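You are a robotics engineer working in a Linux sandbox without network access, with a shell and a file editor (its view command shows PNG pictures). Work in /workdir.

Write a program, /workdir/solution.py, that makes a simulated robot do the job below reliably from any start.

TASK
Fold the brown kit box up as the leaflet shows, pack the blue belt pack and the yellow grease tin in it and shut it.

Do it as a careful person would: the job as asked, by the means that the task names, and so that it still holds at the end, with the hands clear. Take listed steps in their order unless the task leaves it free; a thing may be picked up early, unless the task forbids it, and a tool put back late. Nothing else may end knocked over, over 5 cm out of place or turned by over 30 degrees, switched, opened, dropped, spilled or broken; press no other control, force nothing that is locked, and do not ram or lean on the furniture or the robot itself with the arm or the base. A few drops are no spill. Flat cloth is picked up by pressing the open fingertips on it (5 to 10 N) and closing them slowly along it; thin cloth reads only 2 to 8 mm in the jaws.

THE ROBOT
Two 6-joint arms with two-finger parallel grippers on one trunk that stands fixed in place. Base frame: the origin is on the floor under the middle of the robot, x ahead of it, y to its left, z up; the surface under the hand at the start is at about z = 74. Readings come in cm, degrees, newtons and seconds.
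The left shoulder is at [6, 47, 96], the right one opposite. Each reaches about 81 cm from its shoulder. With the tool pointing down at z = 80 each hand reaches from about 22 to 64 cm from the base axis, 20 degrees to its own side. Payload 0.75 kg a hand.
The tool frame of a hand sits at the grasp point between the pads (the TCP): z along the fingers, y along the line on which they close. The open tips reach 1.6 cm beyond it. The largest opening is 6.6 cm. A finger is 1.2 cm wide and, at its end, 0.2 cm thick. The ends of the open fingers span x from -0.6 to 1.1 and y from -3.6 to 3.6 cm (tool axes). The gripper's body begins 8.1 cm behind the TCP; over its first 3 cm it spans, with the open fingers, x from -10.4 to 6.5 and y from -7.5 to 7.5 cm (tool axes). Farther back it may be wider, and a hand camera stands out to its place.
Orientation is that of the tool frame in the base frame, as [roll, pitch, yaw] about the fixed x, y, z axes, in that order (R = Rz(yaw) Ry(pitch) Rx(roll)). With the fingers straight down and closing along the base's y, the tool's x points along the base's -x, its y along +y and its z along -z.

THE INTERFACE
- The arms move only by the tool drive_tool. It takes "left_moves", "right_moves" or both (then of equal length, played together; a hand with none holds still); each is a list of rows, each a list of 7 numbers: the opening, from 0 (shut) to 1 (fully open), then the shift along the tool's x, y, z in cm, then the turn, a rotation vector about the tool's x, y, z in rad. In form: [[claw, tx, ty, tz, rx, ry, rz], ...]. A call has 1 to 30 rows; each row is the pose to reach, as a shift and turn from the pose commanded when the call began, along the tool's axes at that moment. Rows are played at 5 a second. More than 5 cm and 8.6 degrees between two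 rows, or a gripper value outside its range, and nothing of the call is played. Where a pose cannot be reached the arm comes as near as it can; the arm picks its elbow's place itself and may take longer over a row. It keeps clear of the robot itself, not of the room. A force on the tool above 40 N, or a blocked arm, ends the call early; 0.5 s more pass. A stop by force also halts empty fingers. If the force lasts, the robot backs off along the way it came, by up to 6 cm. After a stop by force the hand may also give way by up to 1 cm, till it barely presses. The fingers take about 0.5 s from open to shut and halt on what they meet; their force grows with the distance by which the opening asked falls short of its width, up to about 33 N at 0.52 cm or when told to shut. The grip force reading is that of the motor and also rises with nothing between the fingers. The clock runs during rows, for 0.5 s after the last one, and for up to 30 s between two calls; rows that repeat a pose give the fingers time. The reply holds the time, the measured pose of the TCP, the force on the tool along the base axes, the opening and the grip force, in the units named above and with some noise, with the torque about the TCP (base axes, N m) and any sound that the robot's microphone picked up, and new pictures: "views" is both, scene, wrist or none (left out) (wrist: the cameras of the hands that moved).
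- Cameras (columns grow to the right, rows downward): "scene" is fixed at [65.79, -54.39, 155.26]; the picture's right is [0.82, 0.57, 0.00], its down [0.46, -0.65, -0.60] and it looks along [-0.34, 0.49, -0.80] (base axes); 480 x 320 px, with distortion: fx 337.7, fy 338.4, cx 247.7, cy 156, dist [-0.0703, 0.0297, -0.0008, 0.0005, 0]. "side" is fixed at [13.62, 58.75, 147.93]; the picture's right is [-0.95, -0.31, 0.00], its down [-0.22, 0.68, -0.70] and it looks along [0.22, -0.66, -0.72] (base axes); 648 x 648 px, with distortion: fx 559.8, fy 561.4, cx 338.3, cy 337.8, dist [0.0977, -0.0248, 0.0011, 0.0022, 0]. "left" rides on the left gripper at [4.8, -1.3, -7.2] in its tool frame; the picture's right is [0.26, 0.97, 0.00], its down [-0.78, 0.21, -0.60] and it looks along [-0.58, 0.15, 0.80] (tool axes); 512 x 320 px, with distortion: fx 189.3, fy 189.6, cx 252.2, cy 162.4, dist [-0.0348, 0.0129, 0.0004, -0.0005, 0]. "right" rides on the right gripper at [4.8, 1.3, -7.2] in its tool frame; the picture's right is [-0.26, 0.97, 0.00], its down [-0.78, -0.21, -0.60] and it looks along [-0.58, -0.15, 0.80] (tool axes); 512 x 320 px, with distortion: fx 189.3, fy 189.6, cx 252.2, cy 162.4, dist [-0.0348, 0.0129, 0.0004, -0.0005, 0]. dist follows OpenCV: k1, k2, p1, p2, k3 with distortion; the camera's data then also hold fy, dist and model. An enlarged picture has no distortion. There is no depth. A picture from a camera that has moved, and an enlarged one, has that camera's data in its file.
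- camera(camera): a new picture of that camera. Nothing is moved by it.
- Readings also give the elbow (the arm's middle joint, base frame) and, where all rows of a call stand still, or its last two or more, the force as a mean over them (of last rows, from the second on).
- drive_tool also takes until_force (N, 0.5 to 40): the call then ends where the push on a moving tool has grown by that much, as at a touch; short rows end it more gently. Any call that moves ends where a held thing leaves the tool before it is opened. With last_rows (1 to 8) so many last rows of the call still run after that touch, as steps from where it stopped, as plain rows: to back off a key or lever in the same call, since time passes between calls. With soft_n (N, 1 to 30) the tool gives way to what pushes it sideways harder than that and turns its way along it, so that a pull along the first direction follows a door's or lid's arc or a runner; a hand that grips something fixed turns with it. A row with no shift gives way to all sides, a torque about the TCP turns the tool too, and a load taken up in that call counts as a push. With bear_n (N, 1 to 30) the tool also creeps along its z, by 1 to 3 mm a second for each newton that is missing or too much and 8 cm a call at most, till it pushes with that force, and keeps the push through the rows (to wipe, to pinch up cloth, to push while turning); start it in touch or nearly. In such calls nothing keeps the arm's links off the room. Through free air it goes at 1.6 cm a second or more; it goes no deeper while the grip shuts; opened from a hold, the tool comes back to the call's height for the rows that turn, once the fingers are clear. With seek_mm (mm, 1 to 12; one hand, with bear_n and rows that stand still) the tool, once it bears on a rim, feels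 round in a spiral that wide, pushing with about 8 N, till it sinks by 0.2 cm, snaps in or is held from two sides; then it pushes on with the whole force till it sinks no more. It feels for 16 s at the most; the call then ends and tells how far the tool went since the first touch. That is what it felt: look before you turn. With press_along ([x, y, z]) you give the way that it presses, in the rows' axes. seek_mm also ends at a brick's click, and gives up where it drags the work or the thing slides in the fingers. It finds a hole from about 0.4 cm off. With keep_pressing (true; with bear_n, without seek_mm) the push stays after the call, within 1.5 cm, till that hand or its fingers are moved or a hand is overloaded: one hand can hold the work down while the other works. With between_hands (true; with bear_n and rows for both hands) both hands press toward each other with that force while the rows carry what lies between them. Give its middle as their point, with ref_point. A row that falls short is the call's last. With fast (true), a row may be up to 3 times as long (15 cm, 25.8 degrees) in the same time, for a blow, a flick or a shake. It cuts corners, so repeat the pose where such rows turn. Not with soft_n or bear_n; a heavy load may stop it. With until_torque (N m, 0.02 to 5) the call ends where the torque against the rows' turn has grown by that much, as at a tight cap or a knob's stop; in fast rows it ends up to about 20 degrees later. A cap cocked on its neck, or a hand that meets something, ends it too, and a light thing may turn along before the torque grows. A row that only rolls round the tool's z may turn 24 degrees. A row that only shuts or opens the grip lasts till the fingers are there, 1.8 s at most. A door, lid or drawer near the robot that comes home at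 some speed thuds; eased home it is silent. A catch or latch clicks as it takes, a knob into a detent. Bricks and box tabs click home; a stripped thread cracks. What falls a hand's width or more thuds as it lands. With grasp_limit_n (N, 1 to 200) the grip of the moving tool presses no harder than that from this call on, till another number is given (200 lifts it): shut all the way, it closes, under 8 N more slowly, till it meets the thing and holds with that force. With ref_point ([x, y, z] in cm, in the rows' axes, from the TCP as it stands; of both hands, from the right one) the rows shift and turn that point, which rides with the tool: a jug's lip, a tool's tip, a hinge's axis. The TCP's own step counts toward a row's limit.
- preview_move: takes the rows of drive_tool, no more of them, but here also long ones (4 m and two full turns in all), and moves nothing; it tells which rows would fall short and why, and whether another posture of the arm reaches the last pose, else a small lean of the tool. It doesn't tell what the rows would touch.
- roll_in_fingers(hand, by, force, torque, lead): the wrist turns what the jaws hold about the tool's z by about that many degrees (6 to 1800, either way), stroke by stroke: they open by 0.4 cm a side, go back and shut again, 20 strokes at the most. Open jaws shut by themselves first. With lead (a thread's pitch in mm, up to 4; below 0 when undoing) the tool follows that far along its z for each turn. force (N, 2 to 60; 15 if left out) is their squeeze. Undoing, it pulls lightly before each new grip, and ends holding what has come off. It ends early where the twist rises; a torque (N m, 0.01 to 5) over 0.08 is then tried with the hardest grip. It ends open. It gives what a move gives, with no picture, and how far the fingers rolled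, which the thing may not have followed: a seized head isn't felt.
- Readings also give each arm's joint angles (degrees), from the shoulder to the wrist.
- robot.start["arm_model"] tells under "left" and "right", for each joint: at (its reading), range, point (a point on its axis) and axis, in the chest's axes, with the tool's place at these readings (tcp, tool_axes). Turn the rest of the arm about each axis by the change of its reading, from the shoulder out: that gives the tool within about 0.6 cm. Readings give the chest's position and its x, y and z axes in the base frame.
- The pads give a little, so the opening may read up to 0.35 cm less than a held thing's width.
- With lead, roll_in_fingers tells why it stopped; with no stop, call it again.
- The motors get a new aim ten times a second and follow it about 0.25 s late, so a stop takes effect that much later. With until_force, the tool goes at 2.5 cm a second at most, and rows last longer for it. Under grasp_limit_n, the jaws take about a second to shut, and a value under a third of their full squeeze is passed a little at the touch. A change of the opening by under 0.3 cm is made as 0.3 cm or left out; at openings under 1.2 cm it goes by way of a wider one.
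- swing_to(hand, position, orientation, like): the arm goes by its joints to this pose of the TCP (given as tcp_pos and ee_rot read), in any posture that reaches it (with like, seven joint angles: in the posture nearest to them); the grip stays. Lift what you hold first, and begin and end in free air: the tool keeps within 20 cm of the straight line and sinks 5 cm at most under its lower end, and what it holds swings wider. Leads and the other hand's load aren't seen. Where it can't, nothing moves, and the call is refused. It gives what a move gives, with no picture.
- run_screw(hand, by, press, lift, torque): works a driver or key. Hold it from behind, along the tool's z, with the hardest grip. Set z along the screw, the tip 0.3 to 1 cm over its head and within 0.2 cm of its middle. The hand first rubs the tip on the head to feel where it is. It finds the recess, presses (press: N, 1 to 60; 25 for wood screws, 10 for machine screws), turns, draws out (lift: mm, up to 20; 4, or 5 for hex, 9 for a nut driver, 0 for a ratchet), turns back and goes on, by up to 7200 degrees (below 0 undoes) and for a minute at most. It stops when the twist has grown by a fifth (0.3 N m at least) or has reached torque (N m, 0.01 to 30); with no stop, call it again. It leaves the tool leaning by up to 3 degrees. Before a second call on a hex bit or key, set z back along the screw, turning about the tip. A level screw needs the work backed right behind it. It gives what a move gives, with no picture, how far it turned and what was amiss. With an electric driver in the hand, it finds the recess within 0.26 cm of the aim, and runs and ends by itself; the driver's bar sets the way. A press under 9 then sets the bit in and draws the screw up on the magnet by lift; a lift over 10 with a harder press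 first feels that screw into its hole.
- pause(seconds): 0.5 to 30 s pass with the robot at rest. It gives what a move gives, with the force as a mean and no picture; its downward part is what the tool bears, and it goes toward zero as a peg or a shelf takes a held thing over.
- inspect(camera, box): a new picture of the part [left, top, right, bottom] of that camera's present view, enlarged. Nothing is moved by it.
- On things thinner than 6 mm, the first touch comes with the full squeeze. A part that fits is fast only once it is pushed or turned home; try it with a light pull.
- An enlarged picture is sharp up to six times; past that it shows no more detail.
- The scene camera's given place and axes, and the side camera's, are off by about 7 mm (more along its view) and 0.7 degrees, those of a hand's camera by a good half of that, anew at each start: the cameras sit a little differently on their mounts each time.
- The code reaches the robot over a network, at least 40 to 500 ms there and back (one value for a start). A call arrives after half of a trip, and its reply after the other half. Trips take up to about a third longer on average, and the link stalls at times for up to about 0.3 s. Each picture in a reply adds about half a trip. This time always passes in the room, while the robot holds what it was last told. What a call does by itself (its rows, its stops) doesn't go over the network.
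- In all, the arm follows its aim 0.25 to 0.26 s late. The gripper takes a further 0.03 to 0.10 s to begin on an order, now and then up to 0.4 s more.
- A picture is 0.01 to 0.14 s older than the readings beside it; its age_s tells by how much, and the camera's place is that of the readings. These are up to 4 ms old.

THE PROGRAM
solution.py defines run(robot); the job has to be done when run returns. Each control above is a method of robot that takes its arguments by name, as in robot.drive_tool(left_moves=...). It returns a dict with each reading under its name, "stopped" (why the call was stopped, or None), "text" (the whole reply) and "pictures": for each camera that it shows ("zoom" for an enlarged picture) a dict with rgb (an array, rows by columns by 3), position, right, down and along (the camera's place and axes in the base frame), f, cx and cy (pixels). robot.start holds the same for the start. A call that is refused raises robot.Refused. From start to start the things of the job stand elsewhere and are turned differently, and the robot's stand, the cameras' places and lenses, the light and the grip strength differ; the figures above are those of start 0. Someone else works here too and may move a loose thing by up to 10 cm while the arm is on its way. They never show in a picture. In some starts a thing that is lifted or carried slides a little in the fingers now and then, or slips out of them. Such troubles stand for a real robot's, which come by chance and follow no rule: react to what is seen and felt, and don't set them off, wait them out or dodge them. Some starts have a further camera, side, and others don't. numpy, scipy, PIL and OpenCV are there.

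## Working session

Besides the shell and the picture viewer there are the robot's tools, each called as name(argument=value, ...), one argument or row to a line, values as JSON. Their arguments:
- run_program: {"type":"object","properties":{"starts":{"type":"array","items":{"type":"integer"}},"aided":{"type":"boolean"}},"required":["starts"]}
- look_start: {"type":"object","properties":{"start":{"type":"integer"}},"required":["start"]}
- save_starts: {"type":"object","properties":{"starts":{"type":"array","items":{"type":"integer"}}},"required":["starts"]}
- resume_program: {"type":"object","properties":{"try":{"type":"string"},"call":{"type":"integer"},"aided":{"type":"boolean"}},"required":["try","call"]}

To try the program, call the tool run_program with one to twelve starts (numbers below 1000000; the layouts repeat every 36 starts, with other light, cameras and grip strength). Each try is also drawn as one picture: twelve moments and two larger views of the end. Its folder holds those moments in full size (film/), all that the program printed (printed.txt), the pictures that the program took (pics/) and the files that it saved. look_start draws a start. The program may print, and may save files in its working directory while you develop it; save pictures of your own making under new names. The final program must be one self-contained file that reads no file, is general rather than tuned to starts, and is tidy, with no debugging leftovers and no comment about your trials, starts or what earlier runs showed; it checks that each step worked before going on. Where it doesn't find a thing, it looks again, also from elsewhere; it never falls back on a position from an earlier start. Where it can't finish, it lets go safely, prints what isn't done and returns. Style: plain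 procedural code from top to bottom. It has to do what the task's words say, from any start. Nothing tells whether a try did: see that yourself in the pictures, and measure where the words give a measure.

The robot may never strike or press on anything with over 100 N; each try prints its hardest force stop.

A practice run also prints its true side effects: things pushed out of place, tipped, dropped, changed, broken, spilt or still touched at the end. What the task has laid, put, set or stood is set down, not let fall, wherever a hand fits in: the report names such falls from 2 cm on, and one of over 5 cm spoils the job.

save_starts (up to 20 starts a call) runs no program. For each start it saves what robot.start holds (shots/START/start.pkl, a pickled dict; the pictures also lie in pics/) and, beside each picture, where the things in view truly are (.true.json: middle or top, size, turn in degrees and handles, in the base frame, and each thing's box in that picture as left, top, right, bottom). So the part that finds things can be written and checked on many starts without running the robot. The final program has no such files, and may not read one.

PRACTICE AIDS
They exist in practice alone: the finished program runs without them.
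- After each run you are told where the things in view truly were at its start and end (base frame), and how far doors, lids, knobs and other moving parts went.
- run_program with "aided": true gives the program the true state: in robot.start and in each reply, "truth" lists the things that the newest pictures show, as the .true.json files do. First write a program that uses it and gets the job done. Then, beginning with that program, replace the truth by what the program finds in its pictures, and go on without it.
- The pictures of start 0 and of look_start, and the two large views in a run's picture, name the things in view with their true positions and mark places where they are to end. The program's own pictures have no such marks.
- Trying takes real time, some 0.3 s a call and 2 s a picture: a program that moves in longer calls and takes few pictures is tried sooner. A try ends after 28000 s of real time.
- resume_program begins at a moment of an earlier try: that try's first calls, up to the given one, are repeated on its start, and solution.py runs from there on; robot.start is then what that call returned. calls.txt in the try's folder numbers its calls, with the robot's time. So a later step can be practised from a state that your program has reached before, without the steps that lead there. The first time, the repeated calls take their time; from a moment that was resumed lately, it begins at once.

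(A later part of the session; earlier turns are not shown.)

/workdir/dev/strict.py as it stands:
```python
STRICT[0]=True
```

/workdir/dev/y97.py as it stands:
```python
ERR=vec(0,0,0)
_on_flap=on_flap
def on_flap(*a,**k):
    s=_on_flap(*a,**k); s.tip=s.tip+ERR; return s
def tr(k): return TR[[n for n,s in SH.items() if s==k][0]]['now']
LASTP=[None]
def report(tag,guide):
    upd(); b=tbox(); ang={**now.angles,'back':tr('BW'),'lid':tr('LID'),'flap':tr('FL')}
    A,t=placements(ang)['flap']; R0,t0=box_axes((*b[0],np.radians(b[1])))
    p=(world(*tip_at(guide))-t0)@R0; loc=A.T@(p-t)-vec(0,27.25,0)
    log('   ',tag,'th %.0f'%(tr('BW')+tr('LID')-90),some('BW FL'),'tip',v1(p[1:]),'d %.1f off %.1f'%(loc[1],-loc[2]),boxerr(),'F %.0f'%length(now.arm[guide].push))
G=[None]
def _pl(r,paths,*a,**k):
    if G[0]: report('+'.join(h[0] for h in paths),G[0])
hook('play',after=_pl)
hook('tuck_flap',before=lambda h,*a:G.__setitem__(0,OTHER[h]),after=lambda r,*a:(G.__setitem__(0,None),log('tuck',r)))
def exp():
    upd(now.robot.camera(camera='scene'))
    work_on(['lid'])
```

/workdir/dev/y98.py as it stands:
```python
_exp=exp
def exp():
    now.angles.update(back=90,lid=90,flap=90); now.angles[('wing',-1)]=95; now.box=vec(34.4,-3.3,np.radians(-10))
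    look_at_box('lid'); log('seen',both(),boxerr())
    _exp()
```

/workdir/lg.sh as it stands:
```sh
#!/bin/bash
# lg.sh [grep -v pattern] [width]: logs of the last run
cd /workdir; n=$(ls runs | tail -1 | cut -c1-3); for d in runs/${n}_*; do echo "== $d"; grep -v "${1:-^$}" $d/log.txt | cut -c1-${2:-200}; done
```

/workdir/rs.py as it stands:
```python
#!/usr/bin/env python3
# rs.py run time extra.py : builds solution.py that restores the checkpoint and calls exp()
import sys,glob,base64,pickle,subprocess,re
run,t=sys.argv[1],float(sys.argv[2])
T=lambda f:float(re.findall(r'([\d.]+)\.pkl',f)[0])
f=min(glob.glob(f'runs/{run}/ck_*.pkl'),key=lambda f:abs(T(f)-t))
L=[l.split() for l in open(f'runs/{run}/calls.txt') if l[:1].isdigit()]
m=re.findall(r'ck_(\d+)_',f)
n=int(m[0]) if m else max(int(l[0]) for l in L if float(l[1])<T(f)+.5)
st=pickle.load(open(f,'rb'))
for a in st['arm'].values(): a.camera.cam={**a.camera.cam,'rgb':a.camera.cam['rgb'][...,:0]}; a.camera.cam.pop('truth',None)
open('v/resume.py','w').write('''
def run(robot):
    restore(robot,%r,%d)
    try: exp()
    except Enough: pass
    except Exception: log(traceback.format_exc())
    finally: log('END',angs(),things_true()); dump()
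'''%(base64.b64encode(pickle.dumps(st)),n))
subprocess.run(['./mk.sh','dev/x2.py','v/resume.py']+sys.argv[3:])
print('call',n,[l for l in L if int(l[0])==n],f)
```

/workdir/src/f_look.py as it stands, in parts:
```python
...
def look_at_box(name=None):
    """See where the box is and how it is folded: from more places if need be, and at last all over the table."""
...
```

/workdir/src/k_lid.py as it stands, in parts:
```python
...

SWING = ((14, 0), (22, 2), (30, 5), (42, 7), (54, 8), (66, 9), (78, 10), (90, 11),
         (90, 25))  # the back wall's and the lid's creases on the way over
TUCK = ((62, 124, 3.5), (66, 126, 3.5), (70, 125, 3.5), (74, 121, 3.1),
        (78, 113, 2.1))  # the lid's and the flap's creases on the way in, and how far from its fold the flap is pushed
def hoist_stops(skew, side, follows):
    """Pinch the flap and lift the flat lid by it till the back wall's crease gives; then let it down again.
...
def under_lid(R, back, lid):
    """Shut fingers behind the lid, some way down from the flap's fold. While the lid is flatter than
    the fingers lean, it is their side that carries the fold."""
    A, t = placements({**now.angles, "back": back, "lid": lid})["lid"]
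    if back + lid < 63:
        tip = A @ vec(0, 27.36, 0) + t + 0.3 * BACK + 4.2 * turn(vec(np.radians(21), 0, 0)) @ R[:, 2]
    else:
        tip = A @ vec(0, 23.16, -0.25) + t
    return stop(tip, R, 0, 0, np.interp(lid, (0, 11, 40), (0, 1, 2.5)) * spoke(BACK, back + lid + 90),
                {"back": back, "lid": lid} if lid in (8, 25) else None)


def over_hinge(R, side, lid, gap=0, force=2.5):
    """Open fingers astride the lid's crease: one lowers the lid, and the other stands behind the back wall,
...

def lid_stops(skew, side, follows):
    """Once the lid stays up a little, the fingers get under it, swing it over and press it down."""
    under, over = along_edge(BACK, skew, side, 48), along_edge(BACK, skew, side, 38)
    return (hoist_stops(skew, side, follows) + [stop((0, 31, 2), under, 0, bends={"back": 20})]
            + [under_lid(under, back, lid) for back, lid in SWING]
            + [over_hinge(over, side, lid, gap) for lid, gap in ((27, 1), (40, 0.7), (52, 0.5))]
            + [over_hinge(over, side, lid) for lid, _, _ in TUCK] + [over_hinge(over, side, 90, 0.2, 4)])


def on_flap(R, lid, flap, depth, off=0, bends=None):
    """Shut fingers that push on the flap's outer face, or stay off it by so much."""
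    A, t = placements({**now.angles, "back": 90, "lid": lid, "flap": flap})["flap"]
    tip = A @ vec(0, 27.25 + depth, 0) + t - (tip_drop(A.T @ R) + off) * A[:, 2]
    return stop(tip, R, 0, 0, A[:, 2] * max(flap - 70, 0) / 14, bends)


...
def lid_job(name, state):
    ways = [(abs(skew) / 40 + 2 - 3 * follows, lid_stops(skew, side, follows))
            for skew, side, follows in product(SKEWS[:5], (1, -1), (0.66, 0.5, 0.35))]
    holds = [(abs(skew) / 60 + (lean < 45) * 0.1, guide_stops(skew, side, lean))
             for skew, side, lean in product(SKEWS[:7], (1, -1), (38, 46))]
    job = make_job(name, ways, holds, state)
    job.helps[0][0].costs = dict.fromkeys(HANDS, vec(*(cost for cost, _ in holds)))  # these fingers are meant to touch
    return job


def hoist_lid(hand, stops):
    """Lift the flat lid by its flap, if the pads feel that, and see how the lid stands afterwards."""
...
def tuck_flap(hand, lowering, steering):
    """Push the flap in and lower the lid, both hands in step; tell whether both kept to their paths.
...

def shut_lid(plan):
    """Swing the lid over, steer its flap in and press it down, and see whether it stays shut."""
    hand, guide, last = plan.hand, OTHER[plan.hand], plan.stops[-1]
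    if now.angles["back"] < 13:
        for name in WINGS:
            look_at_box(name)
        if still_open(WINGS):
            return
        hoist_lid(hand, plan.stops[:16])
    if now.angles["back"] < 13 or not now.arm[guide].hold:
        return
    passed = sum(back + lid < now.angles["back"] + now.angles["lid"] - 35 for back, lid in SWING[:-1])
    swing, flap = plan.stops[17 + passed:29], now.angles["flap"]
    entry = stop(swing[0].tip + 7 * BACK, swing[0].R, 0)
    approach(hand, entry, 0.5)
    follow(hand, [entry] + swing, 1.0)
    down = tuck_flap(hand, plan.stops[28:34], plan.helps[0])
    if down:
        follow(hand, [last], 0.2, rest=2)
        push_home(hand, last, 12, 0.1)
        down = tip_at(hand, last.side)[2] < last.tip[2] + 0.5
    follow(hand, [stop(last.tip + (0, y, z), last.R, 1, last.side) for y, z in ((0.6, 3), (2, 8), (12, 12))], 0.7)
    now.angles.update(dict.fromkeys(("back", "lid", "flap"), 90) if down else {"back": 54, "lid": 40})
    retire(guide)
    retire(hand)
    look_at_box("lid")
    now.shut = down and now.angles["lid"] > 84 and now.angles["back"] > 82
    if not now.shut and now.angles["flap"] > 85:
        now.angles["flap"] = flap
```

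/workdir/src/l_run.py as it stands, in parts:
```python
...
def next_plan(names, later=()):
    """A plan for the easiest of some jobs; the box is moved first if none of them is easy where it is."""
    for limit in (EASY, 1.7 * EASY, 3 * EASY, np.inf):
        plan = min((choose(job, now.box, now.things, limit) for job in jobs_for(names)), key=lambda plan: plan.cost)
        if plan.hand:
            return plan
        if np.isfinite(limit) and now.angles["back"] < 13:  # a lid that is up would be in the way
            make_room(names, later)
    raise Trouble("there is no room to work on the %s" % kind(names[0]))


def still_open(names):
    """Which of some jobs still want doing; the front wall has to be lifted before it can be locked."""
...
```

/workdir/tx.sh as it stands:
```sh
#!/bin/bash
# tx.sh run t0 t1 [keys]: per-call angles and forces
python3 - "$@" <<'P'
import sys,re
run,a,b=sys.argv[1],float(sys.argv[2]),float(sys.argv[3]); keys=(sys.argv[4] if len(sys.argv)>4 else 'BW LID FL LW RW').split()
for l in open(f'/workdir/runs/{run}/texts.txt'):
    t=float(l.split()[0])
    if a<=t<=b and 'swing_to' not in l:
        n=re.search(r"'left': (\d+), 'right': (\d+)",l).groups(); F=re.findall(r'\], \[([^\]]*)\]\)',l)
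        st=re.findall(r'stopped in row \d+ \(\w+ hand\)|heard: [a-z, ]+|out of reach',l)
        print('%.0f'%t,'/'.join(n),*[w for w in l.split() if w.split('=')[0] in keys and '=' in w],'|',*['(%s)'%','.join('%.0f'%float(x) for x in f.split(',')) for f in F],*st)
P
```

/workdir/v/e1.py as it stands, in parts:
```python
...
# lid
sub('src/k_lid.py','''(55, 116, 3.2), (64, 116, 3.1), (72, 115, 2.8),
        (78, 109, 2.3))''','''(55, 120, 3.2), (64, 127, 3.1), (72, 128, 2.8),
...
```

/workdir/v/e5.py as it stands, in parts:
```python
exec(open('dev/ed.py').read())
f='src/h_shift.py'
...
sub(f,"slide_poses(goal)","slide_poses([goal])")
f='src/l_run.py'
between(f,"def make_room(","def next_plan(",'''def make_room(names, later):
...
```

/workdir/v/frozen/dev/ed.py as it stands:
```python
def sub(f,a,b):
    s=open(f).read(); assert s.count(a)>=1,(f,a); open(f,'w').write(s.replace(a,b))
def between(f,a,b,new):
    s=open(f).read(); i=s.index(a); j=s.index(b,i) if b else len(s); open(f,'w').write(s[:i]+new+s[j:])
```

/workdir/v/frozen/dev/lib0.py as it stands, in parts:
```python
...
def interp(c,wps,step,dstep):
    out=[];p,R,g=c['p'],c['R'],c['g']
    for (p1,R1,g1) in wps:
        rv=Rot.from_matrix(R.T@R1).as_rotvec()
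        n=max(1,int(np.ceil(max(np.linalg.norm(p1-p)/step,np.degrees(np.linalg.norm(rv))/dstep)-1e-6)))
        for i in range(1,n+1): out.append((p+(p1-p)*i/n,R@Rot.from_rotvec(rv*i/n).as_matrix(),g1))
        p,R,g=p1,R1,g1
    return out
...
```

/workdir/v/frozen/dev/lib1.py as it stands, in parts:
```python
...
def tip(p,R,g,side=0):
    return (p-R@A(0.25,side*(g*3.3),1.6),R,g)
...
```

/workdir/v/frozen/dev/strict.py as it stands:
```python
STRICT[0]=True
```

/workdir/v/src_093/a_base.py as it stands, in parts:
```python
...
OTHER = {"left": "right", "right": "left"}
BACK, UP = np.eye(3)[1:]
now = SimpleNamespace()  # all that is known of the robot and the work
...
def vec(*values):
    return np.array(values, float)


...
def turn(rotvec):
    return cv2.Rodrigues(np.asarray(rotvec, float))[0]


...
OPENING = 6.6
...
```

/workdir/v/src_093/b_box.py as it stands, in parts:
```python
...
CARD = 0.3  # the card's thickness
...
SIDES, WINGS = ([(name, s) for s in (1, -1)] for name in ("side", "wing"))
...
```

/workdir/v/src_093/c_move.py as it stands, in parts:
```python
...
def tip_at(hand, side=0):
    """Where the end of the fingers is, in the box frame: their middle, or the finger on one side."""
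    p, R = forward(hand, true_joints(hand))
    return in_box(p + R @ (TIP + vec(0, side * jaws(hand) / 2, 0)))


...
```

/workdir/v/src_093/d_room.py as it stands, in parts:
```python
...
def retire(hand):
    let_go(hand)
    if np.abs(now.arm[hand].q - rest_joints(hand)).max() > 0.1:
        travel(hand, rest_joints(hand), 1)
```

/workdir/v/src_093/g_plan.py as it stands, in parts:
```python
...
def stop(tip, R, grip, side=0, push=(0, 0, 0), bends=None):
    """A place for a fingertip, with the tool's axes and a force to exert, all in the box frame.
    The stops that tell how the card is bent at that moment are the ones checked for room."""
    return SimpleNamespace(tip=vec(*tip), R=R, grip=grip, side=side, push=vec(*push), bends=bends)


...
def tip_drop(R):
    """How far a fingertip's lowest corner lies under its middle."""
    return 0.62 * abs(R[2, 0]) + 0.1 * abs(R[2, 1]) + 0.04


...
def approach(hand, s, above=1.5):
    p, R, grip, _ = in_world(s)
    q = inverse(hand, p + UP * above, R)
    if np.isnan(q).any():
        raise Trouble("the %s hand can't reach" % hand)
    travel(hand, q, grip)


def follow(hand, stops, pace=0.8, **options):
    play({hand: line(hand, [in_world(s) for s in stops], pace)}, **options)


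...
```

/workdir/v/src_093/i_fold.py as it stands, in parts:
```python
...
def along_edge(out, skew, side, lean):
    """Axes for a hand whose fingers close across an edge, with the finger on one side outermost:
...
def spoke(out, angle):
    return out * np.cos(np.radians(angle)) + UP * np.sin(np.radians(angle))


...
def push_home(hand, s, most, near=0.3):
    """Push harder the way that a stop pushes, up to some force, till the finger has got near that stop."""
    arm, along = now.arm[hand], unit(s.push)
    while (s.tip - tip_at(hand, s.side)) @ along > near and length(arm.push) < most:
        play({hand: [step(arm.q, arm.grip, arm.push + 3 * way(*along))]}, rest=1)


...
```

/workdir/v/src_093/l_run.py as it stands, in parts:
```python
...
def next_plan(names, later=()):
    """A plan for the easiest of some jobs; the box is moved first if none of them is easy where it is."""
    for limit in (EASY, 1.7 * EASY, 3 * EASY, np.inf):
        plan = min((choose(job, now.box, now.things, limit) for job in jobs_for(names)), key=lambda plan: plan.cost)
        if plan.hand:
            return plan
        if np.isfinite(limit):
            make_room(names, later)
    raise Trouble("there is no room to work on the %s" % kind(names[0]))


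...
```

```bash
cd /workdir; cat src/h_shift.py src/j_pack.py
```

```text
# ---------------------------------------------------------------- sliding the box

DRAG_FORCE = 11
TRUNK = 10  # card that is pushed under the robot's plate must stay this far ahead
EASY = 2.3  # for a plan that costs more, a better place is sought for the box
SPAN = vec(1, 1, 22)  # how far the card's ends go for each change of its pose
DRAG_PLACES = {"floor": FLOOR_PLACES, "back": LID_PLACES, "front": grid((-6, 0, 6), (-10.3, -16.3))}
CHANCE = np.random.default_rng(0)


def slide_poses(goals, pace=0.8):
    """The poses that the box passes on straight slides to each of some goals in turn."""
    return np.vstack([np.linspace(a, b, int(length((b - a) * SPAN) / pace) + 2) for a, b in zip([now.box, *goals], goals)])


def along_slide(points, goals):
    """Where points of the box frame are at some moments of such slides."""
    poses = slide_poses(goals, 3)
    return points @ np.swapaxes(rot_z(poses[:, 2]), 1, 2) + (poses * (1, 1, 0) + UP * TABLE)[:, None]


def rim_points():
    return folded(RIM_PANEL, RIM, now.angles)[::2, 0]


def slide_is_clear(rim, goals, things):
    """Whether the card slides without nearing the leaflet, the robot, the table's edge or a loose thing,
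    and without straying to the back of the table, where other things stand."""
    points = along_slide(rim, goals)
    gaps = [leaflet_gap(points), points[..., 0] - TRUNK, np.where(rim[:, 2] > SLOT, plate_gap(points), np.inf),
            table_gap(along_slide(np.zeros((1, 3)), goals)) - 8, (now.leaflet.foot - points) @ now.table.inward[:, 0] + 6]
    gaps = np.array([gap.min(1) for gap in gaps + [thing_gap(thing, points) for thing in things]])
    return (gaps >= np.minimum(gaps[:, :1] - 0.2, 1.3)).all()


def straight_slide():
    anywhere = vec(39, 0, now.box[2]) + CHANCE.uniform(-1, 1, 3) * (14, 24, 1.3)
    return [now.box + (anywhere - now.box) * CHANCE.choice((0.3, 1, 1))]


def roundabout_slide():
    """A slide in two legs that turns the box a long way round."""
    swing = CHANCE.uniform(1.3, 3.8) * CHANCE.choice((1, -1))
    return [vec(*CHANCE.uniform((28, -24), (53, 16)), now.box[2] + share * swing) for share in (CHANCE.uniform(0, 0.7), 1)]


def best_slide(jobs, later, things, bound, propose=straight_slide):
    """Search by chance, far and wide and then round the best find, for a slide after which one of some jobs
    is easy, and as many of the others and the later ones as can be."""
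    def consider(goals, total=0.5):
        total += length(np.diff([now.box, *goals], axis=0) * SPAN).sum() / 30
        if total >= best.cost or not slide_is_clear(rim, goals, things):
            return False
        limit = min(3 * EASY, 1 + (best.cost - total) / 2)
        plans = sorted((choose(job, goals[-1], things, max(limit, EASY)) for job in jobs), key=lambda plan: plan.cost)
        total += 2 * max(0, plans[0].cost - 1) if plans[0].hand else np.inf
        total += sum(0.6 * np.clip(plan.cost - 1, 0, EASY - 1) for plan in plans[1:])
        for job in later:
            if total < best.cost:
                total += 0.4 * max(0, choose(job, goals[-1], things, EASY).cost - 1)
        if total < best.cost:
            best.cost, best.goals, best.plan = total, goals, plans[0]
        return True

    rim, best, tried = rim_points(), SimpleNamespace(cost=bound, goals=[]), 0
    consider([now.box], 0)
    for _ in range(4000):
        tried += consider(propose())
        if tried > (80 if best.goals else 400):
            break
    for spread in np.geomspace(5, 0.7, 60) if best.goals else ():
        consider([goal + CHANCE.normal(0, spread, 3) / SPAN for goal in best.goals])
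    return best


def rate_slide(hand, ways, goal):
    """The ways that a hand can keep to while the box slides to a pose, cheapest first, as rate gives them."""
    costs = np.full((3, len(ways.stops)), np.inf)
    swept = np.zeros((len(ways.stops), 3, len(RADII), 3))
    poses = np.linspace(now.box, goal, 3)
    for k, pose in enumerate(poses):
        index, costs_there, swept_there = rate(hand, ways, pose, now.things, 3, len(ways.stops))
        costs[k, index], swept[index, k] = costs_there, swept_there[:, 0]
    costs[:, np.ptp([postures(hand, ways, pose)[:, 0, 5] for pose in poses], axis=0) > 2] = np.inf
    index = np.argsort(costs.max(0))[:400]
    return index, costs.max(0)[index], swept[index]


def tow(goal):
    """Pinch a raised side wall and slide the box to a pose by it; tell whether a hand was found that can do so."""
    def pinch(name, shift, R, width, rise=0):
        tip = hinge(name)[0] + (0, shift, 3.2 + rise + tip_drop(R))
        return stop(tip, R, width / OPENING, bends={} if width else None)

    ways = [(abs(skew) / 90 + abs(shift) / 12, [pinch(name, shift, R, *how) for how in ((4, 3.5), (4, 0), (0, 0))])
            for name in SIDES if abs(now.angles[name] - 90) < 15
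            for shift, skew, side in product((0, -4, 4), SKEWS, (1, -1))
            for R in [along_edge(PANELS[name].out, skew, side, 0)]]
    if not ways:
        return False
    ways = bundle(ways, [(raised(card_points()),)] * 2)
    cost, hand, i = min((costs[0], hand, index[0]) for hand in HANDS for index, costs, _ in [rate_slide(hand, ways, goal)])
    if np.isinf(cost):
        return False
    stops = ways.stops[i]
    retire(OTHER[hand])
    approach(hand, stops[0], 0.1)
    follow(hand, stops, rest=3)
    if jaws(hand) > 0.08:
        play({hand: line(hand, [in_world(stops[2], pose) for pose in slide_poses([goal])])}, rest=2)
        now.box = goal
    follow(hand, [stops[1]], rest=2)
    follow(hand, [stops[0]], rest=0)
    return True


def drag_holds(goal):
    """Places far apart at which both hands can press on flat card all the way to a pose, or None."""
    places = [places for name, places in DRAG_PLACES.items() if now.angles[name] < 8]
    ways = bundle(holds_on(np.vstack(places), DRAG_FORCE), [(raised(card_points()),)])
    (lefts, left_costs, left_swept), (rights, right_costs, right_swept) = (rate_slide(hand, ways, goal) for hand in HANDS)
    best = 8, None
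    for left, cost, swept in zip(lefts, left_costs, left_swept):
        total = cost + right_costs + 25 / (length(ways.tip[rights, 0] - ways.tip[left, 0]) + 0.1)
        near = np.flatnonzero(total < best[0])
        if len(near):
            gaps = np.min([arm_gap(right_swept[near, k], swept[k]) for k in range(3)], 0)
            total = total[near] + tightness(gaps - 1.5, 3)
            if total.min() < best[0]:
                best = total.min(), {"left": ways.stops[left][0], "right": ways.stops[rights[near[total.argmin()]]][0]}
    return best[1]


def drag(goal):
    """Press on the card with both hands and slide it to a pose; tell whether places were found to do so."""
    holds = drag_holds(goal)
    if not holds:
        return False
    for hand in HANDS:
        retire(hand)
    if all(touch_down(hand, s) for hand, s in holds.items()):
        paths = {}
        for hand, s in holds.items():
            places = [in_world(s, pose) for pose in slide_poses([goal])]
            ahead = 0.45 * DRAG_FORCE * unit(places[-1][0] - places[0][0] + 1e-6)
            paths[hand] = line(hand, places[:1] + [(p, R, grip, push + ahead) for p, R, grip, push in places])
        play(paths, rest=2)
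        now.box = goal
    for hand in HANDS:
        let_go(hand)
    return True


def slide_box(goal):
    """Slide the box to a pose, in as many legs as it takes."""
    for hand in HANDS:
        let_go(hand)
    far = np.inf
    for near in (0.5, 1.5, 1.5, 1.5, 1.5, 1.5):
        before, far = far, length((goal - now.box) * SPAN)
        legs = [now.box + (goal - now.box) * share for share in (1, 0.5, 0.25)]
        short = [now.box + (leg - now.box) * min(1, 18 / (far + 0.1)) for leg in legs]
        if not (near < far < before - 1 and (any(map(tow, legs)) or any(map(drag, short)))):
            return
        look_at_box()

# ---------------------------------------------------------------- carrying the loose things

GRIP_SKEWS = (0, 14, -14, 28, -28, 42, -42)
RELEASE = 5.9  # how far the jaws open to let a thing go


def pose_in_box(pose):
    return vec(*in_box(vec(*pose[:2], TABLE))[:2], pose[2] - now.box[2])


def grasps(thing, poses, floor, width, card):
    """Ways down to a thing that lies in one of some poses of the box frame, with the pose and the skew of each."""
    def stops(x, y, heading, skew):
        R = along_edge(rot_z(heading)[:, 1], skew, 1, 0)
        tip = vec(x, y, floor + tip_drop(R)) + 0.9 * R[:, 2] * (1, 1, 0)
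        return [stop(tip + UP * height, R, width / OPENING, bends={}) for height in (8.5 - floor, 0.3)]

    headings = np.radians(np.arange(0, 360, 180 if thing.size[0] > OPENING else 20))
    options = list(product(poses, headings, GRIP_SKEWS))
    ways = bundle([(abs(skew) / 80, stops(x, y, yaw + heading, skew)) for (x, y, yaw), heading, skew in options],
                  [(raised(card),)] * 2)
    ways.poses, _, ways.skews = zip(*options)
    return ways


def carry_job(thing, targets, floor):
    """Ways to take a thing, wherever the box may be by then, and ways to set it down in one of some poses."""
    card, others = card_points(), [other for other in now.things if other is not thing]
    picks = grasps(thing, [pose_in_box(thing.pose)], 0, OPENING, card[:0])
    picks.rated = {hand: rate(hand, picks, now.box, others) for hand in HANDS}
    puts = grasps(thing, targets, floor, RELEASE, card)
    return SimpleNamespace(name=thing.name, thing=thing, picks=picks, puts=puts, helps=[], card=card[::3], tree=raised(card))


def match_grasps(job, pose):
    """To stay level, a thing has to be taken and set down with the same skew: pair each way of setting it down
    with the best such way of taking it, with the box at a pose."""
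    R, t = box_axes(pose)
    job.work = SimpleNamespace(**{**vars(job.puts), "costs": {}, "picks": {}})
    for hand, (index, costs, swept) in job.picks.rated.items():
        costs = 0.5 * costs + tightness(card_gap((swept - t) @ R, job.tree).min(1, initial=9) - 0.5, 2)
        cheapest = {job.picks.skews[index[k]]: (costs[k], job.picks.stops[index[k]]) for k in np.argsort(-costs)}
        extra, job.work.picks[hand] = zip(*(cheapest.get(skew, (np.inf, None)) for skew in job.puts.skews))
        job.work.costs[hand] = job.puts.costs[hand] + extra


def take_aim(hand, thing, pick):
    """Look at a thing from over it with the hand that is to take it. Give the way down to where it is seen,
    or None if it is too far from where it was."""
    approach(hand, pick[0], 0)
    before = pose_in_box(thing.pose)
    look_at_thing(thing, hand)
    *shift, twist = pose_in_box(thing.pose) - before
    twist = ((twist + np.pi / 2) % np.pi - np.pi / 2) * (thing.size[0] > OPENING)
    if length(shift) > 2 or abs(twist) > 0.2:
        return None
    return [stop(s.tip + (*shift, 0), rot_z(twist) @ s.R, s.grip) for s in pick]


def carry(plan):
    """Take a thing and set it down; tell whether it stayed in the fingers till then."""
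    def holding():
        return abs(jaws(hand) - (thing.size[1] - 0.2)) < 0.6

    def gripping(s, push=0):
        return stop(s.tip, s.R, 0, 0, -push * UP)

    hand, thing, put = plan.hand, plan.job.thing, plan.stops
    let_go(hand)
    retire(OTHER[hand])
    pick = take_aim(hand, thing, plan.job.work.picks[hand][plan.index])
    if not pick:
        return False
    approach(hand, pick[0], 0)
    follow(hand, pick, rest=2)
    if tip_at(hand)[2] - pick[1].tip[2] < 0.9:
        follow(hand, [gripping(pick[1])], rest=4)
    held = holding()
    if held:
        things, now.things = now.things, [other for other in now.things if other is not thing]
        now.arm[hand].load = thing.size[0] / 2 + 1
        try:
            follow(hand, [gripping(pick[0])], 1.2, carrying=True)
            play({hand: route(hand, inverse(hand, *in_world(gripping(put[0]))[:2]), 0)}, carrying=True)
            follow(hand, [gripping(put[1], 2)], rest=2, carrying=True)
            held = holding()
        except Trouble:
            held = False
        now.things, now.arm[hand].load = things, 0
    p, R = forward(hand, now.arm[hand].q)
    height = put[0].tip[2] - tip_at(hand)[2]
    play({hand: line(hand, [(p, R, RELEASE / OPENING)])}, rest=3)
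    play({hand: line(hand, [(p + UP * max(height, 0), R, RELEASE / OPENING)])}, rest=0)
    if held:
        x, y, yaw = plan.job.work.poses[plan.index]
        thing.pose = vec(*world(x, y, 0)[:2], yaw + now.box[2])
    return held


def free_places(thing, keep_clear):
    """Poses in the box frame, out of the way, where a thing can lie on the table away from some points."""
    spots = grid(range(24, 58, 2), range(-44, 1, 2), (TABLE,))
    free = cKDTree(keep_clear[:, :2]).query(spots[:, :2])[0] > thing.size[0] / 2 + 3
    free &= (table_gap(spots) > 8) & (leaflet_gap(spots) > 9)
    for other in now.things:
        free &= thing_gap(other, spots) > (9 if other is not thing else 1)
    spots = sorted(spots[free], key=lambda spot: -length(spot[:2] - (32, 0)))
    return [pose_in_box(vec(x, y, yaw)) for x, y, _ in spots[:24:3] for yaw in np.radians((0, 45, 90, 135))]


def set_aside(thing, keep_clear):
    """Put a thing on a free place of the table; tell whether that worked."""
    for _ in range(4):
        places = free_places(thing, keep_clear)
        plan = places and choose(carry_job(thing, places, 0), now.box, now.things)
        if not (plan and plan.hand):
            return False
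        if carry(plan):
            return True
    return False


def top_of(thing, pose):
    """Points over a thing's top, as it lies in the box in some pose."""
    spots = grid(*(np.linspace(-side / 2, side / 2, int(side) + 2) for side in thing.size[:2]), (CARD + thing.size[2],))
    if thing.size[0] < OPENING:
        spots = spots[length(spots[:, :2]) < thing.size[0] / 2 + 0.15]
    return spots @ rot_z(pose[2]).T + (*pose[:2], 0)


def pack_job(name, state):
    """A thing goes into the left or the right half of the box, as far as can be from what is there already."""
    def gap(pose):
        return min([cdist(top_of(thing, pose), top).min() for top in now.packed] + [1.5])

    thing = next(thing for thing in now.things if thing.name == name)
    poses = [vec(x, 0.4, np.pi / 2) for x in (3.6, -3.6) + (5, -5) * len(now.packed)]
    return carry_job(thing, [pose for pose in poses if gap(pose) == max(map(gap, poses))], CARD)


def pack(plan):
    """Carry a thing into the box; it is packed if it is then seen there, clear of where the wings and the flap go."""
    thing = plan.job.thing
    carry(plan)
    look_at_thing(thing, plan.hand)
    look_at_box()
    top = top_of(thing, pose_in_box(thing.pose))
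    if np.abs(top[:, 0]).max() < 8.6 and np.abs(top[:, 1] - 0.7).max() < 7:
        now.packed.append(top)
        now.things = [other for other in now.things if other is not thing]
```

```bash
cd /workdir; python3 - <<'P'
exec(open('dev/ed.py').read())
sub('src/l_run.py',"        if np.isfinite(limit) and now.angles[\"back\"] < 13:  # a lid that is up would be in the way\n","        if np.isfinite(limit):\n")
f='src/k_lid.py'
between(f,'def lid_stops','\n\ndef on_flap','''def lid_stops(state, skew, side, follows):
    """Once the lid stays up a little, the fingers get under it, swing it over and press it down."""
    under, over = along_edge(BACK, skew, side, 48), along_edge(BACK, skew, side, 38)
    passed = min(state["back"] + state["lid"] - 35, 70)
    swing = [under_lid(under, back, lid) for back, lid in SWING if back + lid > passed]
    return ((hoist_stops(skew, side, follows) if state["back"] < LIFTED else [])
            + [stop(swing[0].tip + 7 * BACK, under, 0, bends={"back": max(20, state["back"])})] + swing
            + [over_hinge(over, side, lid, gap) for lid, gap in ((27, 1), (40, 0.7), (52, 0.5))]
            + [over_hinge(over, side, lid) for lid, _, _ in TUCK] + [over_hinge(over, side, 90, 0.2, 4)])
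''')
sub(f,"lid_stops(skew, side, follows))","lid_stops(state, skew, side, follows))")
sub(f,"\nSWING = ","\nLIFTED = 13  # from this angle of the back wall on, the fingers fit under the lid\nSWING = ")
between(f,'def shut_lid',None,'''def shut_lid(plan):
    """Swing the lid over, steer its flap in and press it down, and see whether it stays shut."""
    hand, guide, stops, last = plan.hand, OTHER[plan.hand], plan.stops, plan.stops[-1]
    if now.angles["back"] < LIFTED:
        for name in WINGS:
            look_at_box(name)
        if still_open(WINGS):
            return
        hoist_lid(hand, stops[:16])
        stops = stops[16:]
    if now.angles["back"] < LIFTED or not now.arm[guide].hold:
        return
    approach(hand, stops[0], 0.5)
    follow(hand, stops[:-6], 1.0)
    down, flap = tuck_flap(hand, stops[-7:-1], plan.helps[0]), now.angles["flap"]
    if down:
        follow(hand, [last], 0.2, rest=2)
        push_home(hand, last, 12, 0.1)
        down = tip_at(hand, last.side)[2] < last.tip[2] + 0.5
    follow(hand, [stop(last.tip + (0, y, z), last.R, 1, last.side) for y, z in ((0.6, 3), (2, 8), (12, 12))], 0.7)
    now.angles.update(dict.fromkeys(("back", "lid", "flap"), 90) if down else {"back": 54, "lid": 40})
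    retire(guide)
    retire(hand)
    look_at_box("lid")
    now.shut = down and now.angles["lid"] > 84 and now.angles["back"] > 82
    now.angles["flap"] = 90 if now.shut else min(flap, now.angles["flap"])
''')
P
./rs.py 093_start83 1256 dev/y97.py dev/y98.py dev/strict.py
```

```text
call 489 [['489', '1255.9', 's', 'camera']] runs/093_start83/ck_489_1256.pkl
```

resume_program(
  try="093_start83",
  call=489,
  aided=true,
)

```text
start 83: the program ran to its end; ended at 1286 s after 17 calls; force stops 1, the hardest at 40 N; side effects: kit box lid is still touched; picture: runs/097_start83/film.png
truly, at the start (base frame, cm): brown kit box middle [28.1, 11.2, 74.1], turned 14.0 degrees; blue belt pack middle [51.6, -0.9, 75.0], turned -88.0 degrees; brown kit box inside top [28.1, 11.4, 74.3], turned 14.0 degrees; yellow grease tin middle [54.1, 21.7, 75.0], turned -114.0 degrees; brown kit box right lid wing middle [33.6, 33.6, 74.1], turned to 0.0 degrees (shut 90.0, open 0.0); leaflet middle [57.1, 42.6, 87.3], turned -44.0 degrees; brown kit box wall top middle [31.3, -1.7, 74.1], turned to -0.0 degrees (shut 90.0, open 0.0); brown kit box front wall middle [30.6, 1.2, 74.1], turned to -0.0 degrees (shut 90.0, open 0.0); brown kit box inner wall middle [32.1, -4.6, 74.1], turned to -0.0 degrees (shut 90.0, open 0.0); brown kit box right back ear middle [37.1, 24.0, 74.1], turned to 0.0 degrees (shut 90.0, open 0.0); brown kit box left front ear middle [19.1, -1.6, 74.1], turned to -0.0 degrees (shut 90.0, open 0.0); brown kit box lid middle [23.3, 30.7, 74.1], turned to 0.0 degrees (shut 90.0, open 0.0); brown kit box right front ear middle [42.1, 4.1, 74.1], turned to -0.0 degrees (shut 90.0, open 0.0); brown kit box lid flap middle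 [21.0, 39.8, 74.1], turned to 0.0 degrees (shut 90.0, open 0.0); brown kit box left side middle [16.7, 8.3, 74.1], turned to -0.0 degrees (shut 90.0, open 0.0); brown kit box back wall middle [25.6, 21.2, 74.1], turned to -0.0 degrees (shut 90.0, open 0.0)
truly, at the end (base frame, cm): brown kit box middle [35.0, -2.6, 74.1], turned -13.0 degrees; blue belt pack middle [31.5, -1.6, 75.3], turned -103.0 degrees; brown kit box inside top [35.0, -2.4, 74.3], turned -13.0 degrees; yellow grease tin middle [38.7, -2.6, 75.3], turned 73.0 degrees; brown kit box wall top middle [33.3, -9.8, 79.5], turned to 88.4 degrees (shut 90.0, open 0.0); brown kit box lid middle [36.2, 2.9, 85.0], turned to 56.6 degrees (shut 90.0, open 0.0); brown kit box inner wall middle [33.4, -9.4, 76.9], turned to 90.8 degrees (shut 90.0, open 0.0); brown kit box front wall middle [33.3, -10.1, 76.8], turned to 89.5 degrees (shut 90.0, open 0.0); brown kit box right front ear middle [39.4, -11.1, 76.8], turned to 89.6 degrees (shut 90.0, open 0.0); brown kit box back wall middle [36.9, 5.9, 76.6], turned to 67.5 degrees (shut 90.0, open 0.0); brown kit box right lid wing middle [44.4, -0.8, 84.1], turned to 87.6 degrees (shut 90.0, open 0.0); brown kit box left lid wing middle [27.2, 3.1, 84.1], turned to 86.7 degrees (shut 90.0, open 0.0); brown kit box right back ear middle [42.6, 2.5, 76.8], turned to 102.2 degrees (shut 90.0, open 0.0); brown kit box lid flap middle [34.9, -2.9, 91.8], turned to 31.5 degrees (shut 90.0, open 0.0); brown kit box left back ear middle [30.3, 5.3, 76.8], turned to 102.7 degrees (shut 90.0, open 0.0); brown kit box left side middle [26.0, -0.5, 76.8], turned to 89.2 degrees (shut 90.0, open 0.0)
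truly, parts that move: brown kit box right lid wing turns from 90 (shut) to 0 (open) degrees: 0 at the start, 0 to 89.8 on the way, 87.6 at the end; brown kit box wall top turns from 90 (shut) to 0 (open) degrees: -0 at the start, -0 to 88.8 on the way, 88.4 at the end; brown kit box front wall turns from 90 (shut) to 0 (open) degrees: -0 at the start, -0 to 90.4 on the way, 89.5 at the end; brown kit box inner wall turns from 90 (shut) to 0 (open) degrees: -0 at the start, -0 to 90.8 on the way, 90.8 at the end; brown kit box right back ear turns from 90 (shut) to 0 (open) degrees: 0 at the start, 0 to 102.4 on the way, 102.2 at the end; brown kit box left front ear turns from 90 (shut) to 0 (open) degrees: -0 at the start, -0 to -0 on the way, -0 at the end; brown kit box lid turns from 90 (shut) to 0 (open) degrees: 0 at the start, 0 to 57.1 on the way, 56.6 at the end; brown kit box right front ear turns from 90 (shut) to 0 (open) degrees: -0 at the start, -0 to 89.6 on the way, 89.6 at the end
Trying again, since a hand was stopped in row 29 (left hand): the force on the tool passed its limit at 40 N (the readings are from after the stop); the commanded pose is now the measured one
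```

```bash
cd /workdir; ./lg.sh '^$' 170 | head -50
```

```text
== runs/097_start83
 1260 seen LS=90/90 RS=89/90 LF=0/90 RF=0/90 LB=89/90 RB=88/91 FW=90/90 WT=89/90 IW=90/90 BW=55/57 LID=55/53 LW=88/95 RW=90/88 FL=31/60 (35,-2,-12) e(0.2,-0.4,-0.3)
 1260 PLAN lid l 0.3 (0,19.8) (-0,-0.7) 0 hold (0,-6.9) (-0.2,0.7)
 1285 PRINT Trying again, since a hand was stopped in row 29 (left hand): the force on the tool passed its limit at 40 N (the readings are from after the stop); the comma
 1285 END LS=89 RS=89 LB=103 RB=102 FW=90 WT=88 IW=91 BW=68 LID=57 LW=87 RW=88 FL=32 [([31.5, -1.6, 75.3], -103.0, 0), ([38.7, -2.6, 75.3], 73.0, 0)]
```

```bash
cd /workdir; python3 - <<'P'
exec(open('dev/ed.py').read())
f='src/k_lid.py'
between(f,'SWING = ','TUCK = ','''SWING = ((14, 0), (22, 2), (30, 5), (42, 7), (54, 8), (66, 9), (78, 10),
         (90, 11))  # the back wall's and the lid's creases on the way over
''')
between(f,'    return stop(tip, R, 0, 0, np.interp(lid','\n\ndef on_flap','''    return stop(tip, R, 0, 0, lid / 11 * spoke(BACK, back + lid + 90), {"back": back, "lid": lid} if lid in (8, 11) else None)


def over_hinge(R, side, lid, force=2.5):
    """Open fingers astride the lid's crease: one lowers the lid, and the other stands behind the back wall,
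    since a push on the flap would slide the box away."""
    y = 7.8 + tip_drop(turn(vec(np.pi / 2, 0, 0)) @ R) - OPENING * abs(R[1, 1])
    normal = spoke(BACK, lid)
    z = 5.46 + (CARD / 2 + tip_drop(R) - (y - 7.65) * normal[1]) / normal[2]
    return stop((0, y, z), R, 1, -side, -force * normal, {"back": 90, "lid": lid} if lid == 78 else None)


def lid_stops(state, skew, side, follows):
    """Once the lid stays up a little, the fingers get under it and swing it over. They set the back wall upright,
    so that the wings pass over the ears, and then lower the lid."""
    under, over = along_edge(BACK, skew, side, 48), along_edge(BACK, skew, side, 38)
    swing = [under_lid(under, back, lid) for back, lid in SWING if back + lid > min(state["back"] + state["lid"] - 35, 70)]
    return ((hoist_stops(skew, side, follows) if state["back"] < LIFTED else [])
            + [stop(swing[0].tip + 7 * BACK, under, 0, bends={"back": max(20, state["back"])})] + swing
            + [stop((0, 11.8, 9), under, 0), stop((0, 11.8, 3.4), under, 0),
               stop((0, 8, 4.4), under, 0, side, -3 * BACK, {"back": 90, "lid": 15}), over_hinge(under, side, 50)]
            + [over_hinge(over, side, lid) for lid, _, _ in TUCK] + [over_hinge(over, side, 90, 4)])
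''')
sub(f,"    follow(hand, stops[:-6], 1.0)\n","    follow(hand, stops[:-8], 1.0, rest=0)\n    follow(hand, stops[-8:-6], 0.5)\n")
P
./rs.py 093_start83 1256 dev/y97.py dev/y98.py dev/strict.py
```

```text
call 489 [['489', '1255.9', 's', 'camera']] runs/093_start83/ck_489_1256.pkl
```

resume_program(
  try="093_start83",
  call=489,
  aided=true,
)

```text
start 83: the program ran to its end; ended at 1336 s after 35 calls; force stops 0; side effects: none; picture: runs/098_start83/film.png
truly, at the start (base frame, cm): brown kit box middle [28.1, 11.2, 74.1], turned 14.0 degrees; blue belt pack middle [51.6, -0.9, 75.0], turned -88.0 degrees; brown kit box inside top [28.1, 11.4, 74.3], turned 14.0 degrees; yellow grease tin middle [54.1, 21.7, 75.0], turned -114.0 degrees; brown kit box right lid wing middle [33.6, 33.6, 74.1], turned to 0.0 degrees (shut 90.0, open 0.0); leaflet middle [57.1, 42.6, 87.3], turned -44.0 degrees; brown kit box wall top middle [31.3, -1.7, 74.1], turned to -0.0 degrees (shut 90.0, open 0.0); brown kit box front wall middle [30.6, 1.2, 74.1], turned to -0.0 degrees (shut 90.0, open 0.0); brown kit box inner wall middle [32.1, -4.6, 74.1], turned to -0.0 degrees (shut 90.0, open 0.0); brown kit box right back ear middle [37.1, 24.0, 74.1], turned to 0.0 degrees (shut 90.0, open 0.0); brown kit box left front ear middle [19.1, -1.6, 74.1], turned to -0.0 degrees (shut 90.0, open 0.0); brown kit box lid middle [23.3, 30.7, 74.1], turned to 0.0 degrees (shut 90.0, open 0.0); brown kit box right front ear middle [42.1, 4.1, 74.1], turned to -0.0 degrees (shut 90.0, open 0.0); brown kit box lid flap middle [21.0, 39.8, 74.1], turned to 0.0 degrees (shut 90.0, open 0.0); brown kit box left side middle [16.7, 8.3, 74.1], turned to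 -0.0 degrees (shut 90.0, open 0.0); brown kit box back wall middle [25.6, 21.2, 74.1], turned to -0.0 degrees (shut 90.0, open 0.0)
truly, at the end (base frame, cm): brown kit box middle [34.8, -1.5, 74.1], turned -12.0 degrees; blue belt pack middle [31.4, -0.4, 75.3], turned -102.0 degrees; brown kit box inside top [34.9, -1.3, 74.3], turned -12.0 degrees; yellow grease tin middle [38.7, -1.2, 75.3], turned 75.0 degrees; brown kit box wall top middle [33.3, -8.7, 79.5], turned to 88.9 degrees (shut 90.0, open 0.0); brown kit box front wall middle [33.2, -9.0, 76.8], turned to 89.5 degrees (shut 90.0, open 0.0); brown kit box inner wall middle [33.4, -8.3, 76.9], turned to 90.3 degrees (shut 90.0, open 0.0); brown kit box lid flap middle [33.4, -7.9, 76.7], turned to 85.5 degrees (shut 90.0, open 0.0); brown kit box left lid wing middle [26.4, 0.8, 77.2], turned to 88.1 degrees (shut 90.0, open 0.0); brown kit box left side middle [25.9, 0.5, 76.8], turned to 89.6 degrees (shut 90.0, open 0.0); brown kit box lid middle [35.0, -0.8, 79.2], turned to 94.3 degrees (shut 90.0, open 0.0); brown kit box left back ear middle [30.3, 7.0, 76.8], turned to 89.5 degrees (shut 90.0, open 0.0); brown kit box right lid wing middle [43.5, -2.9, 77.2], turned to 88.8 degrees (shut 90.0, open 0.0); brown kit box right side middle [43.8, -3.4, 76.8], turned to 89.6 degrees (shut 90.0, open 0.0); brown kit box back wall middle [36.5, 6.1, 76.8], turned to 87.7 degrees (shut 90.0, open 0.0); brown kit box right back ear middle [42.5, 4.4, 76.8], turned to 89.5 degrees (shut 90.0, open 0.0)
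truly, parts that move: brown kit box right lid wing turns from 90 (shut) to 0 (open) degrees: 0 at the start, 0 to 89.8 on the way, 88.8 at the end; brown kit box wall top turns from 90 (shut) to 0 (open) degrees: -0 at the start, -0 to 89.2 on the way, 88.9 at the end; brown kit box front wall turns from 90 (shut) to 0 (open) degrees: -0 at the start, -0 to 89.8 on the way, 89.5 at the end; brown kit box inner wall turns from 90 (shut) to 0 (open) degrees: -0 at the start, -0 to 90.5 on the way, 90.3 at the end; brown kit box right back ear turns from 90 (shut) to 0 (open) degrees: 0 at the start, 0 to 89.9 on the way, 89.5 at the end; brown kit box left front ear turns from 90 (shut) to 0 (open) degrees: -0 at the start, -0 to -0 on the way, -0 at the end; brown kit box lid turns from 90 (shut) to 0 (open) degrees: 0 at the start, 0 to 94.3 on the way, 94.3 at the end; brown kit box right front ear turns from 90 (shut) to 0 (open) degrees: -0 at the start, -0 to -0 on the way, -0 at the end
```

```bash
cd /workdir; ./lg.sh '^$' 170 | head -50; ./tx.sh $(ls runs | tail -1) 1270 1300 "BW LID FL LB RB"
```

```text
== runs/098_start83
 1260 seen LS=90/90 RS=89/90 LF=0/90 RF=0/90 LB=89/90 RB=88/91 FW=90/90 WT=89/90 IW=90/90 BW=55/57 LID=55/53 LW=88/95 RW=90/88 FL=31/60 (35,-2,-12) e(0.2,-0.4,-0.3)
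 1260 PLAN lid l 0.4 (0,19.8) (-0,-0.7) 0 hold (0,-6.9) (-0.2,0.7)
 1291     r th 51 BW=82 FL=31 tip (-10.2,8.3) d 6.6 off -7.2 (35,-2,-12) e(0.3,0.6,0.5) F 0
 1294     r th 51 BW=82 FL=31 tip (-11.2,15.1) d 8.6 off -0.7 (35,-2,-12) e(0.3,0.6,0.5) F 0
 1296     l th 61 BW=84 FL=31 tip (-11.2,15.1) d 6.8 off 2.9 (35,-2,-12) e(0.3,0.6,0.5) F 0
 1300     r th 63 BW=85 FL=104 tip (-6.2,8.7) d 3.4 off 0.8 (35,-2,-12) e(0.2,-0.1,-0.5) F 3
 1301     l+r th 63 BW=85 FL=122 tip (-5.4,8.6) d 3.2 off 1.0 (35,-2,-12) e(0.1,-0.1,-0.5) F 4
 1303     l+r th 65 BW=85 FL=126 tip (-5.3,7.8) d 3.5 off 1.0 (35,-2,-12) e(-0.0,0.0,-0.5) F 4
 1304     l th 67 BW=85 FL=129 tip (-5.3,7.7) d 3.2 off 1.0 (35,-2,-12) e(-0.0,0.0,-0.5) F 4
 1305     l+r th 69 BW=85 FL=125 tip (-5.5,6.7) d 3.8 off 1.0 (35,-2,-12) e(-0.0,0.0,-0.5) F 4
 1306     l th 70 BW=86 FL=128 tip (-5.5,6.7) d 3.4 off 1.0 (35,-2,-12) e(-0.0,0.0,-0.5) F 4
 1308     l+r th 73 BW=86 FL=124 tip (-5.9,6.3) d 3.1 off 1.1 (35,-2,-12) e(-0.0,-0.1,-0.5) F 4
 1309     l th 74 BW=86 FL=124 tip (-6,6.2) d 2.9 off 1.1 (35,-2,-12) e(-0.0,-0.1,-0.5) F 4
 1310     l+r th 76 BW=86 FL=113 tip (-6.7,6.3) d 2.3 off 1.0 (35,-2,-12) e(-0.0,-0.1,-0.5) F 3
 1311     l th 78 BW=86 FL=112 tip (-6.7,6.3) d 2.0 off 1.0 (35,-2,-12) e(-0.0,-0.1,-0.5) F 3
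 1315     r th 82 BW=87 FL=92 tip (-11.9,9.4) d -1.5 off 5.6 (35,-2,-12) e(-0.0,-0.2,-0.5) F 0
 1315 tuck True
 1335 DONE lid BW=88/87 LID=94/91 FL=86/90 (35,-2,-13) e(0.2,-0.4,-0.7)
 1335 END LS=90 RS=90 LB=90 RB=90 FW=90 WT=89 IW=90 BW=88 LID=94 LW=88 RW=89 FL=86 [([31.4, -0.4, 75.3], -102.0, 0), ([38.7, -1.2, 75.3], 75.0, 0)]
1271 0/5 LB=89 RB=88 BW=52 LID=53 FL=31 | (3,-2,0) (-2,-1,13)
1274 11/0 LB=89 RB=88 BW=52 LID=53 FL=31 | (-5,4,-0) (-0,-2,13)
1277 7/0 LB=89 RB=88 BW=52 LID=53 FL=31 | (1,-0,3) (-1,-2,12)
1283 30/0 LB=89 RB=88 BW=52 LID=53 FL=31 | (-3,2,4) (-1,-1,12)
1284 1/0 LB=89 RB=88 BW=52 LID=53 FL=31 | (-4,2,3) (-1,-2,12)
1288 16/0 LB=90 RB=90 BW=82 LID=60 FL=31 | (-1,3,-4) (0,-1,10)
1291 0/12 LB=89 RB=89 BW=82 LID=59 FL=31 | (1,2,-3) (4,4,-3)
1294 0/9 LB=89 RB=89 BW=82 LID=59 FL=31 | (-0,0,-2) (-1,0,-3)
1296 6/0 LB=89 RB=89 BW=84 LID=67 FL=31 | (1,-0,-2) (-0,1,-4)
1300 0/17 LB=89 RB=89 BW=85 LID=69 FL=104 | (1,2,-2) (-4,-7,3)
```

```bash
cd /workdir; ./rs.py 093_start63 1435 dev/y97.py dev/strict.py
```

```text
call 531 [['531', '1435.3', 's', 'camera']] runs/093_start63/ck_531_1435.pkl
```

resume_program(
  try="093_start63",
  call=531,
  aided=true,
)

```text
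start 63: the program ran to its end; ended at 1509 s after 32 calls; force stops 1, the hardest at 43 N; side effects: none; picture: runs/099_start63/film.png
truly, at the start (base frame, cm): brown kit box middle [31.3, 17.6, 74.1], turned 56.0 degrees; blue belt pack middle [54.1, -18.8, 75.0], turned -51.0 degrees; brown kit box inside top [31.2, 17.7, 74.3], turned 56.0 degrees; yellow grease tin middle [50.7, -5.8, 75.0], turned -143.0 degrees; brown kit box right side middle [37.9, 27.4, 74.1], turned to 0.0 degrees (shut 90.0, open 0.0); brown kit box right back ear middle [29.4, 33.1, 74.1], turned to 0.0 degrees (shut 90.0, open 0.0); brown kit box left front ear middle [33.2, 2.1, 74.1], turned to -0.0 degrees (shut 90.0, open 0.0); brown kit box right front ear middle [46.4, 21.6, 74.1], turned to -0.0 degrees (shut 90.0, open 0.0); brown kit box back wall middle [22.8, 23.4, 74.1], turned to -0.0 degrees (shut 90.0, open 0.0); brown kit box front wall middle [39.9, 11.8, 74.1], turned to -0.0 degrees (shut 90.0, open 0.0); brown kit box left side middle [24.7, 7.8, 74.1], turned to 0.0 degrees (shut 90.0, open 0.0); brown kit box wall top middle [42.3, 10.2, 74.1], turned to -0.0 degrees (shut 90.0, open 0.0); brown kit box inner wall middle [44.8, 8.5, 74.1], turned to -0.0 degrees (shut 90.0, open 0.0); brown kit box right lid wing middle [20.4, 38.0, 74.1], turned to 0.0 degrees (shut 90.0, open 0.0); leaflet middle [68.1, 37.9, 87.3], turned -48.0 degrees; brown kit box lid middle [14.6, 28.9, 74.1], turned to 0.0 degrees (shut 90.0, open 0.0)
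truly, at the end (base frame, cm): brown kit box middle [36.6, 8.9, 74.1], turned -166.0 degrees; blue belt pack middle [33.3, 7.0, 75.3], turned 103.0 degrees; brown kit box inside top [36.6, 8.7, 74.3], turned -166.0 degrees; yellow grease tin middle [39.6, 8.3, 75.3], turned -61.0 degrees; brown kit box right side middle [27.7, 6.6, 76.8], turned to 89.8 degrees (shut 90.0, open 0.0); brown kit box wall top middle [34.7, 16.0, 79.4], turned to 93.6 degrees (shut 90.0, open 0.0); brown kit box right lid wing middle [31.8, -6.8, 85.1], turned to 94.8 degrees (shut 90.0, open 0.0); brown kit box right back ear middle [32.4, 0.3, 76.8], turned to 90.9 degrees (shut 90.0, open 0.0); brown kit box inner wall middle [34.8, 15.6, 76.8], turned to 85.7 degrees (shut 90.0, open 0.0); brown kit box front wall middle [34.7, 16.3, 76.8], turned to 89.5 degrees (shut 90.0, open 0.0); brown kit box lid middle [40.5, -6.1, 83.7], turned to 15.6 degrees (shut 90.0, open 0.0); brown kit box back wall middle [39.0, -0.5, 75.9], turned to 41.6 degrees (shut 90.0, open 0.0); brown kit box lid flap middle [41.1, -8.7, 91.6], turned to 64.6 degrees (shut 90.0, open 0.0); brown kit box left back ear middle [44.4, 3.4, 76.8], turned to 91.1 degrees (shut 90.0, open 0.0); brown kit box left side middle [45.4, 11.2, 76.8], turned to 90.0 degrees (shut 90.0, open 0.0); brown kit box left lid wing middle [48.6, -2.5, 85.1], turned to 88.4 degrees (shut 90.0, open 0.0)
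truly, parts that move: brown kit box right side turns from 90 (shut) to 0 (open) degrees: 0 at the start, 0 to 161.8 on the way, 89.8 at the end; brown kit box right back ear turns from 90 (shut) to 0 (open) degrees: 0 at the start, -78.9 to 172 on the way, 90.9 at the end; brown kit box left front ear turns from 90 (shut) to 0 (open) degrees: -0 at the start, -78.9 to 172 on the way, 89.6 at the end; brown kit box right front ear turns from 90 (shut) to 0 (open) degrees: -0 at the start, -78.9 to 172 on the way, 89.6 at the end; brown kit box back wall turns from 90 (shut) to 0 (open) degrees: -0 at the start, -0.6 to 90.6 on the way, 41.6 at the end; brown kit box front wall turns from 90 (shut) to 0 (open) degrees: -0 at the start, -0.1 to 90.6 on the way, 89.5 at the end; brown kit box left side turns from 90 (shut) to 0 (open) degrees: 0 at the start, 0 to 161.7 on the way, 90 at the end; brown kit box wall top turns from 90 (shut) to 0 (open) degrees: -0 at the start, -0 to 98.3 on the way, 93.6 at the end
```

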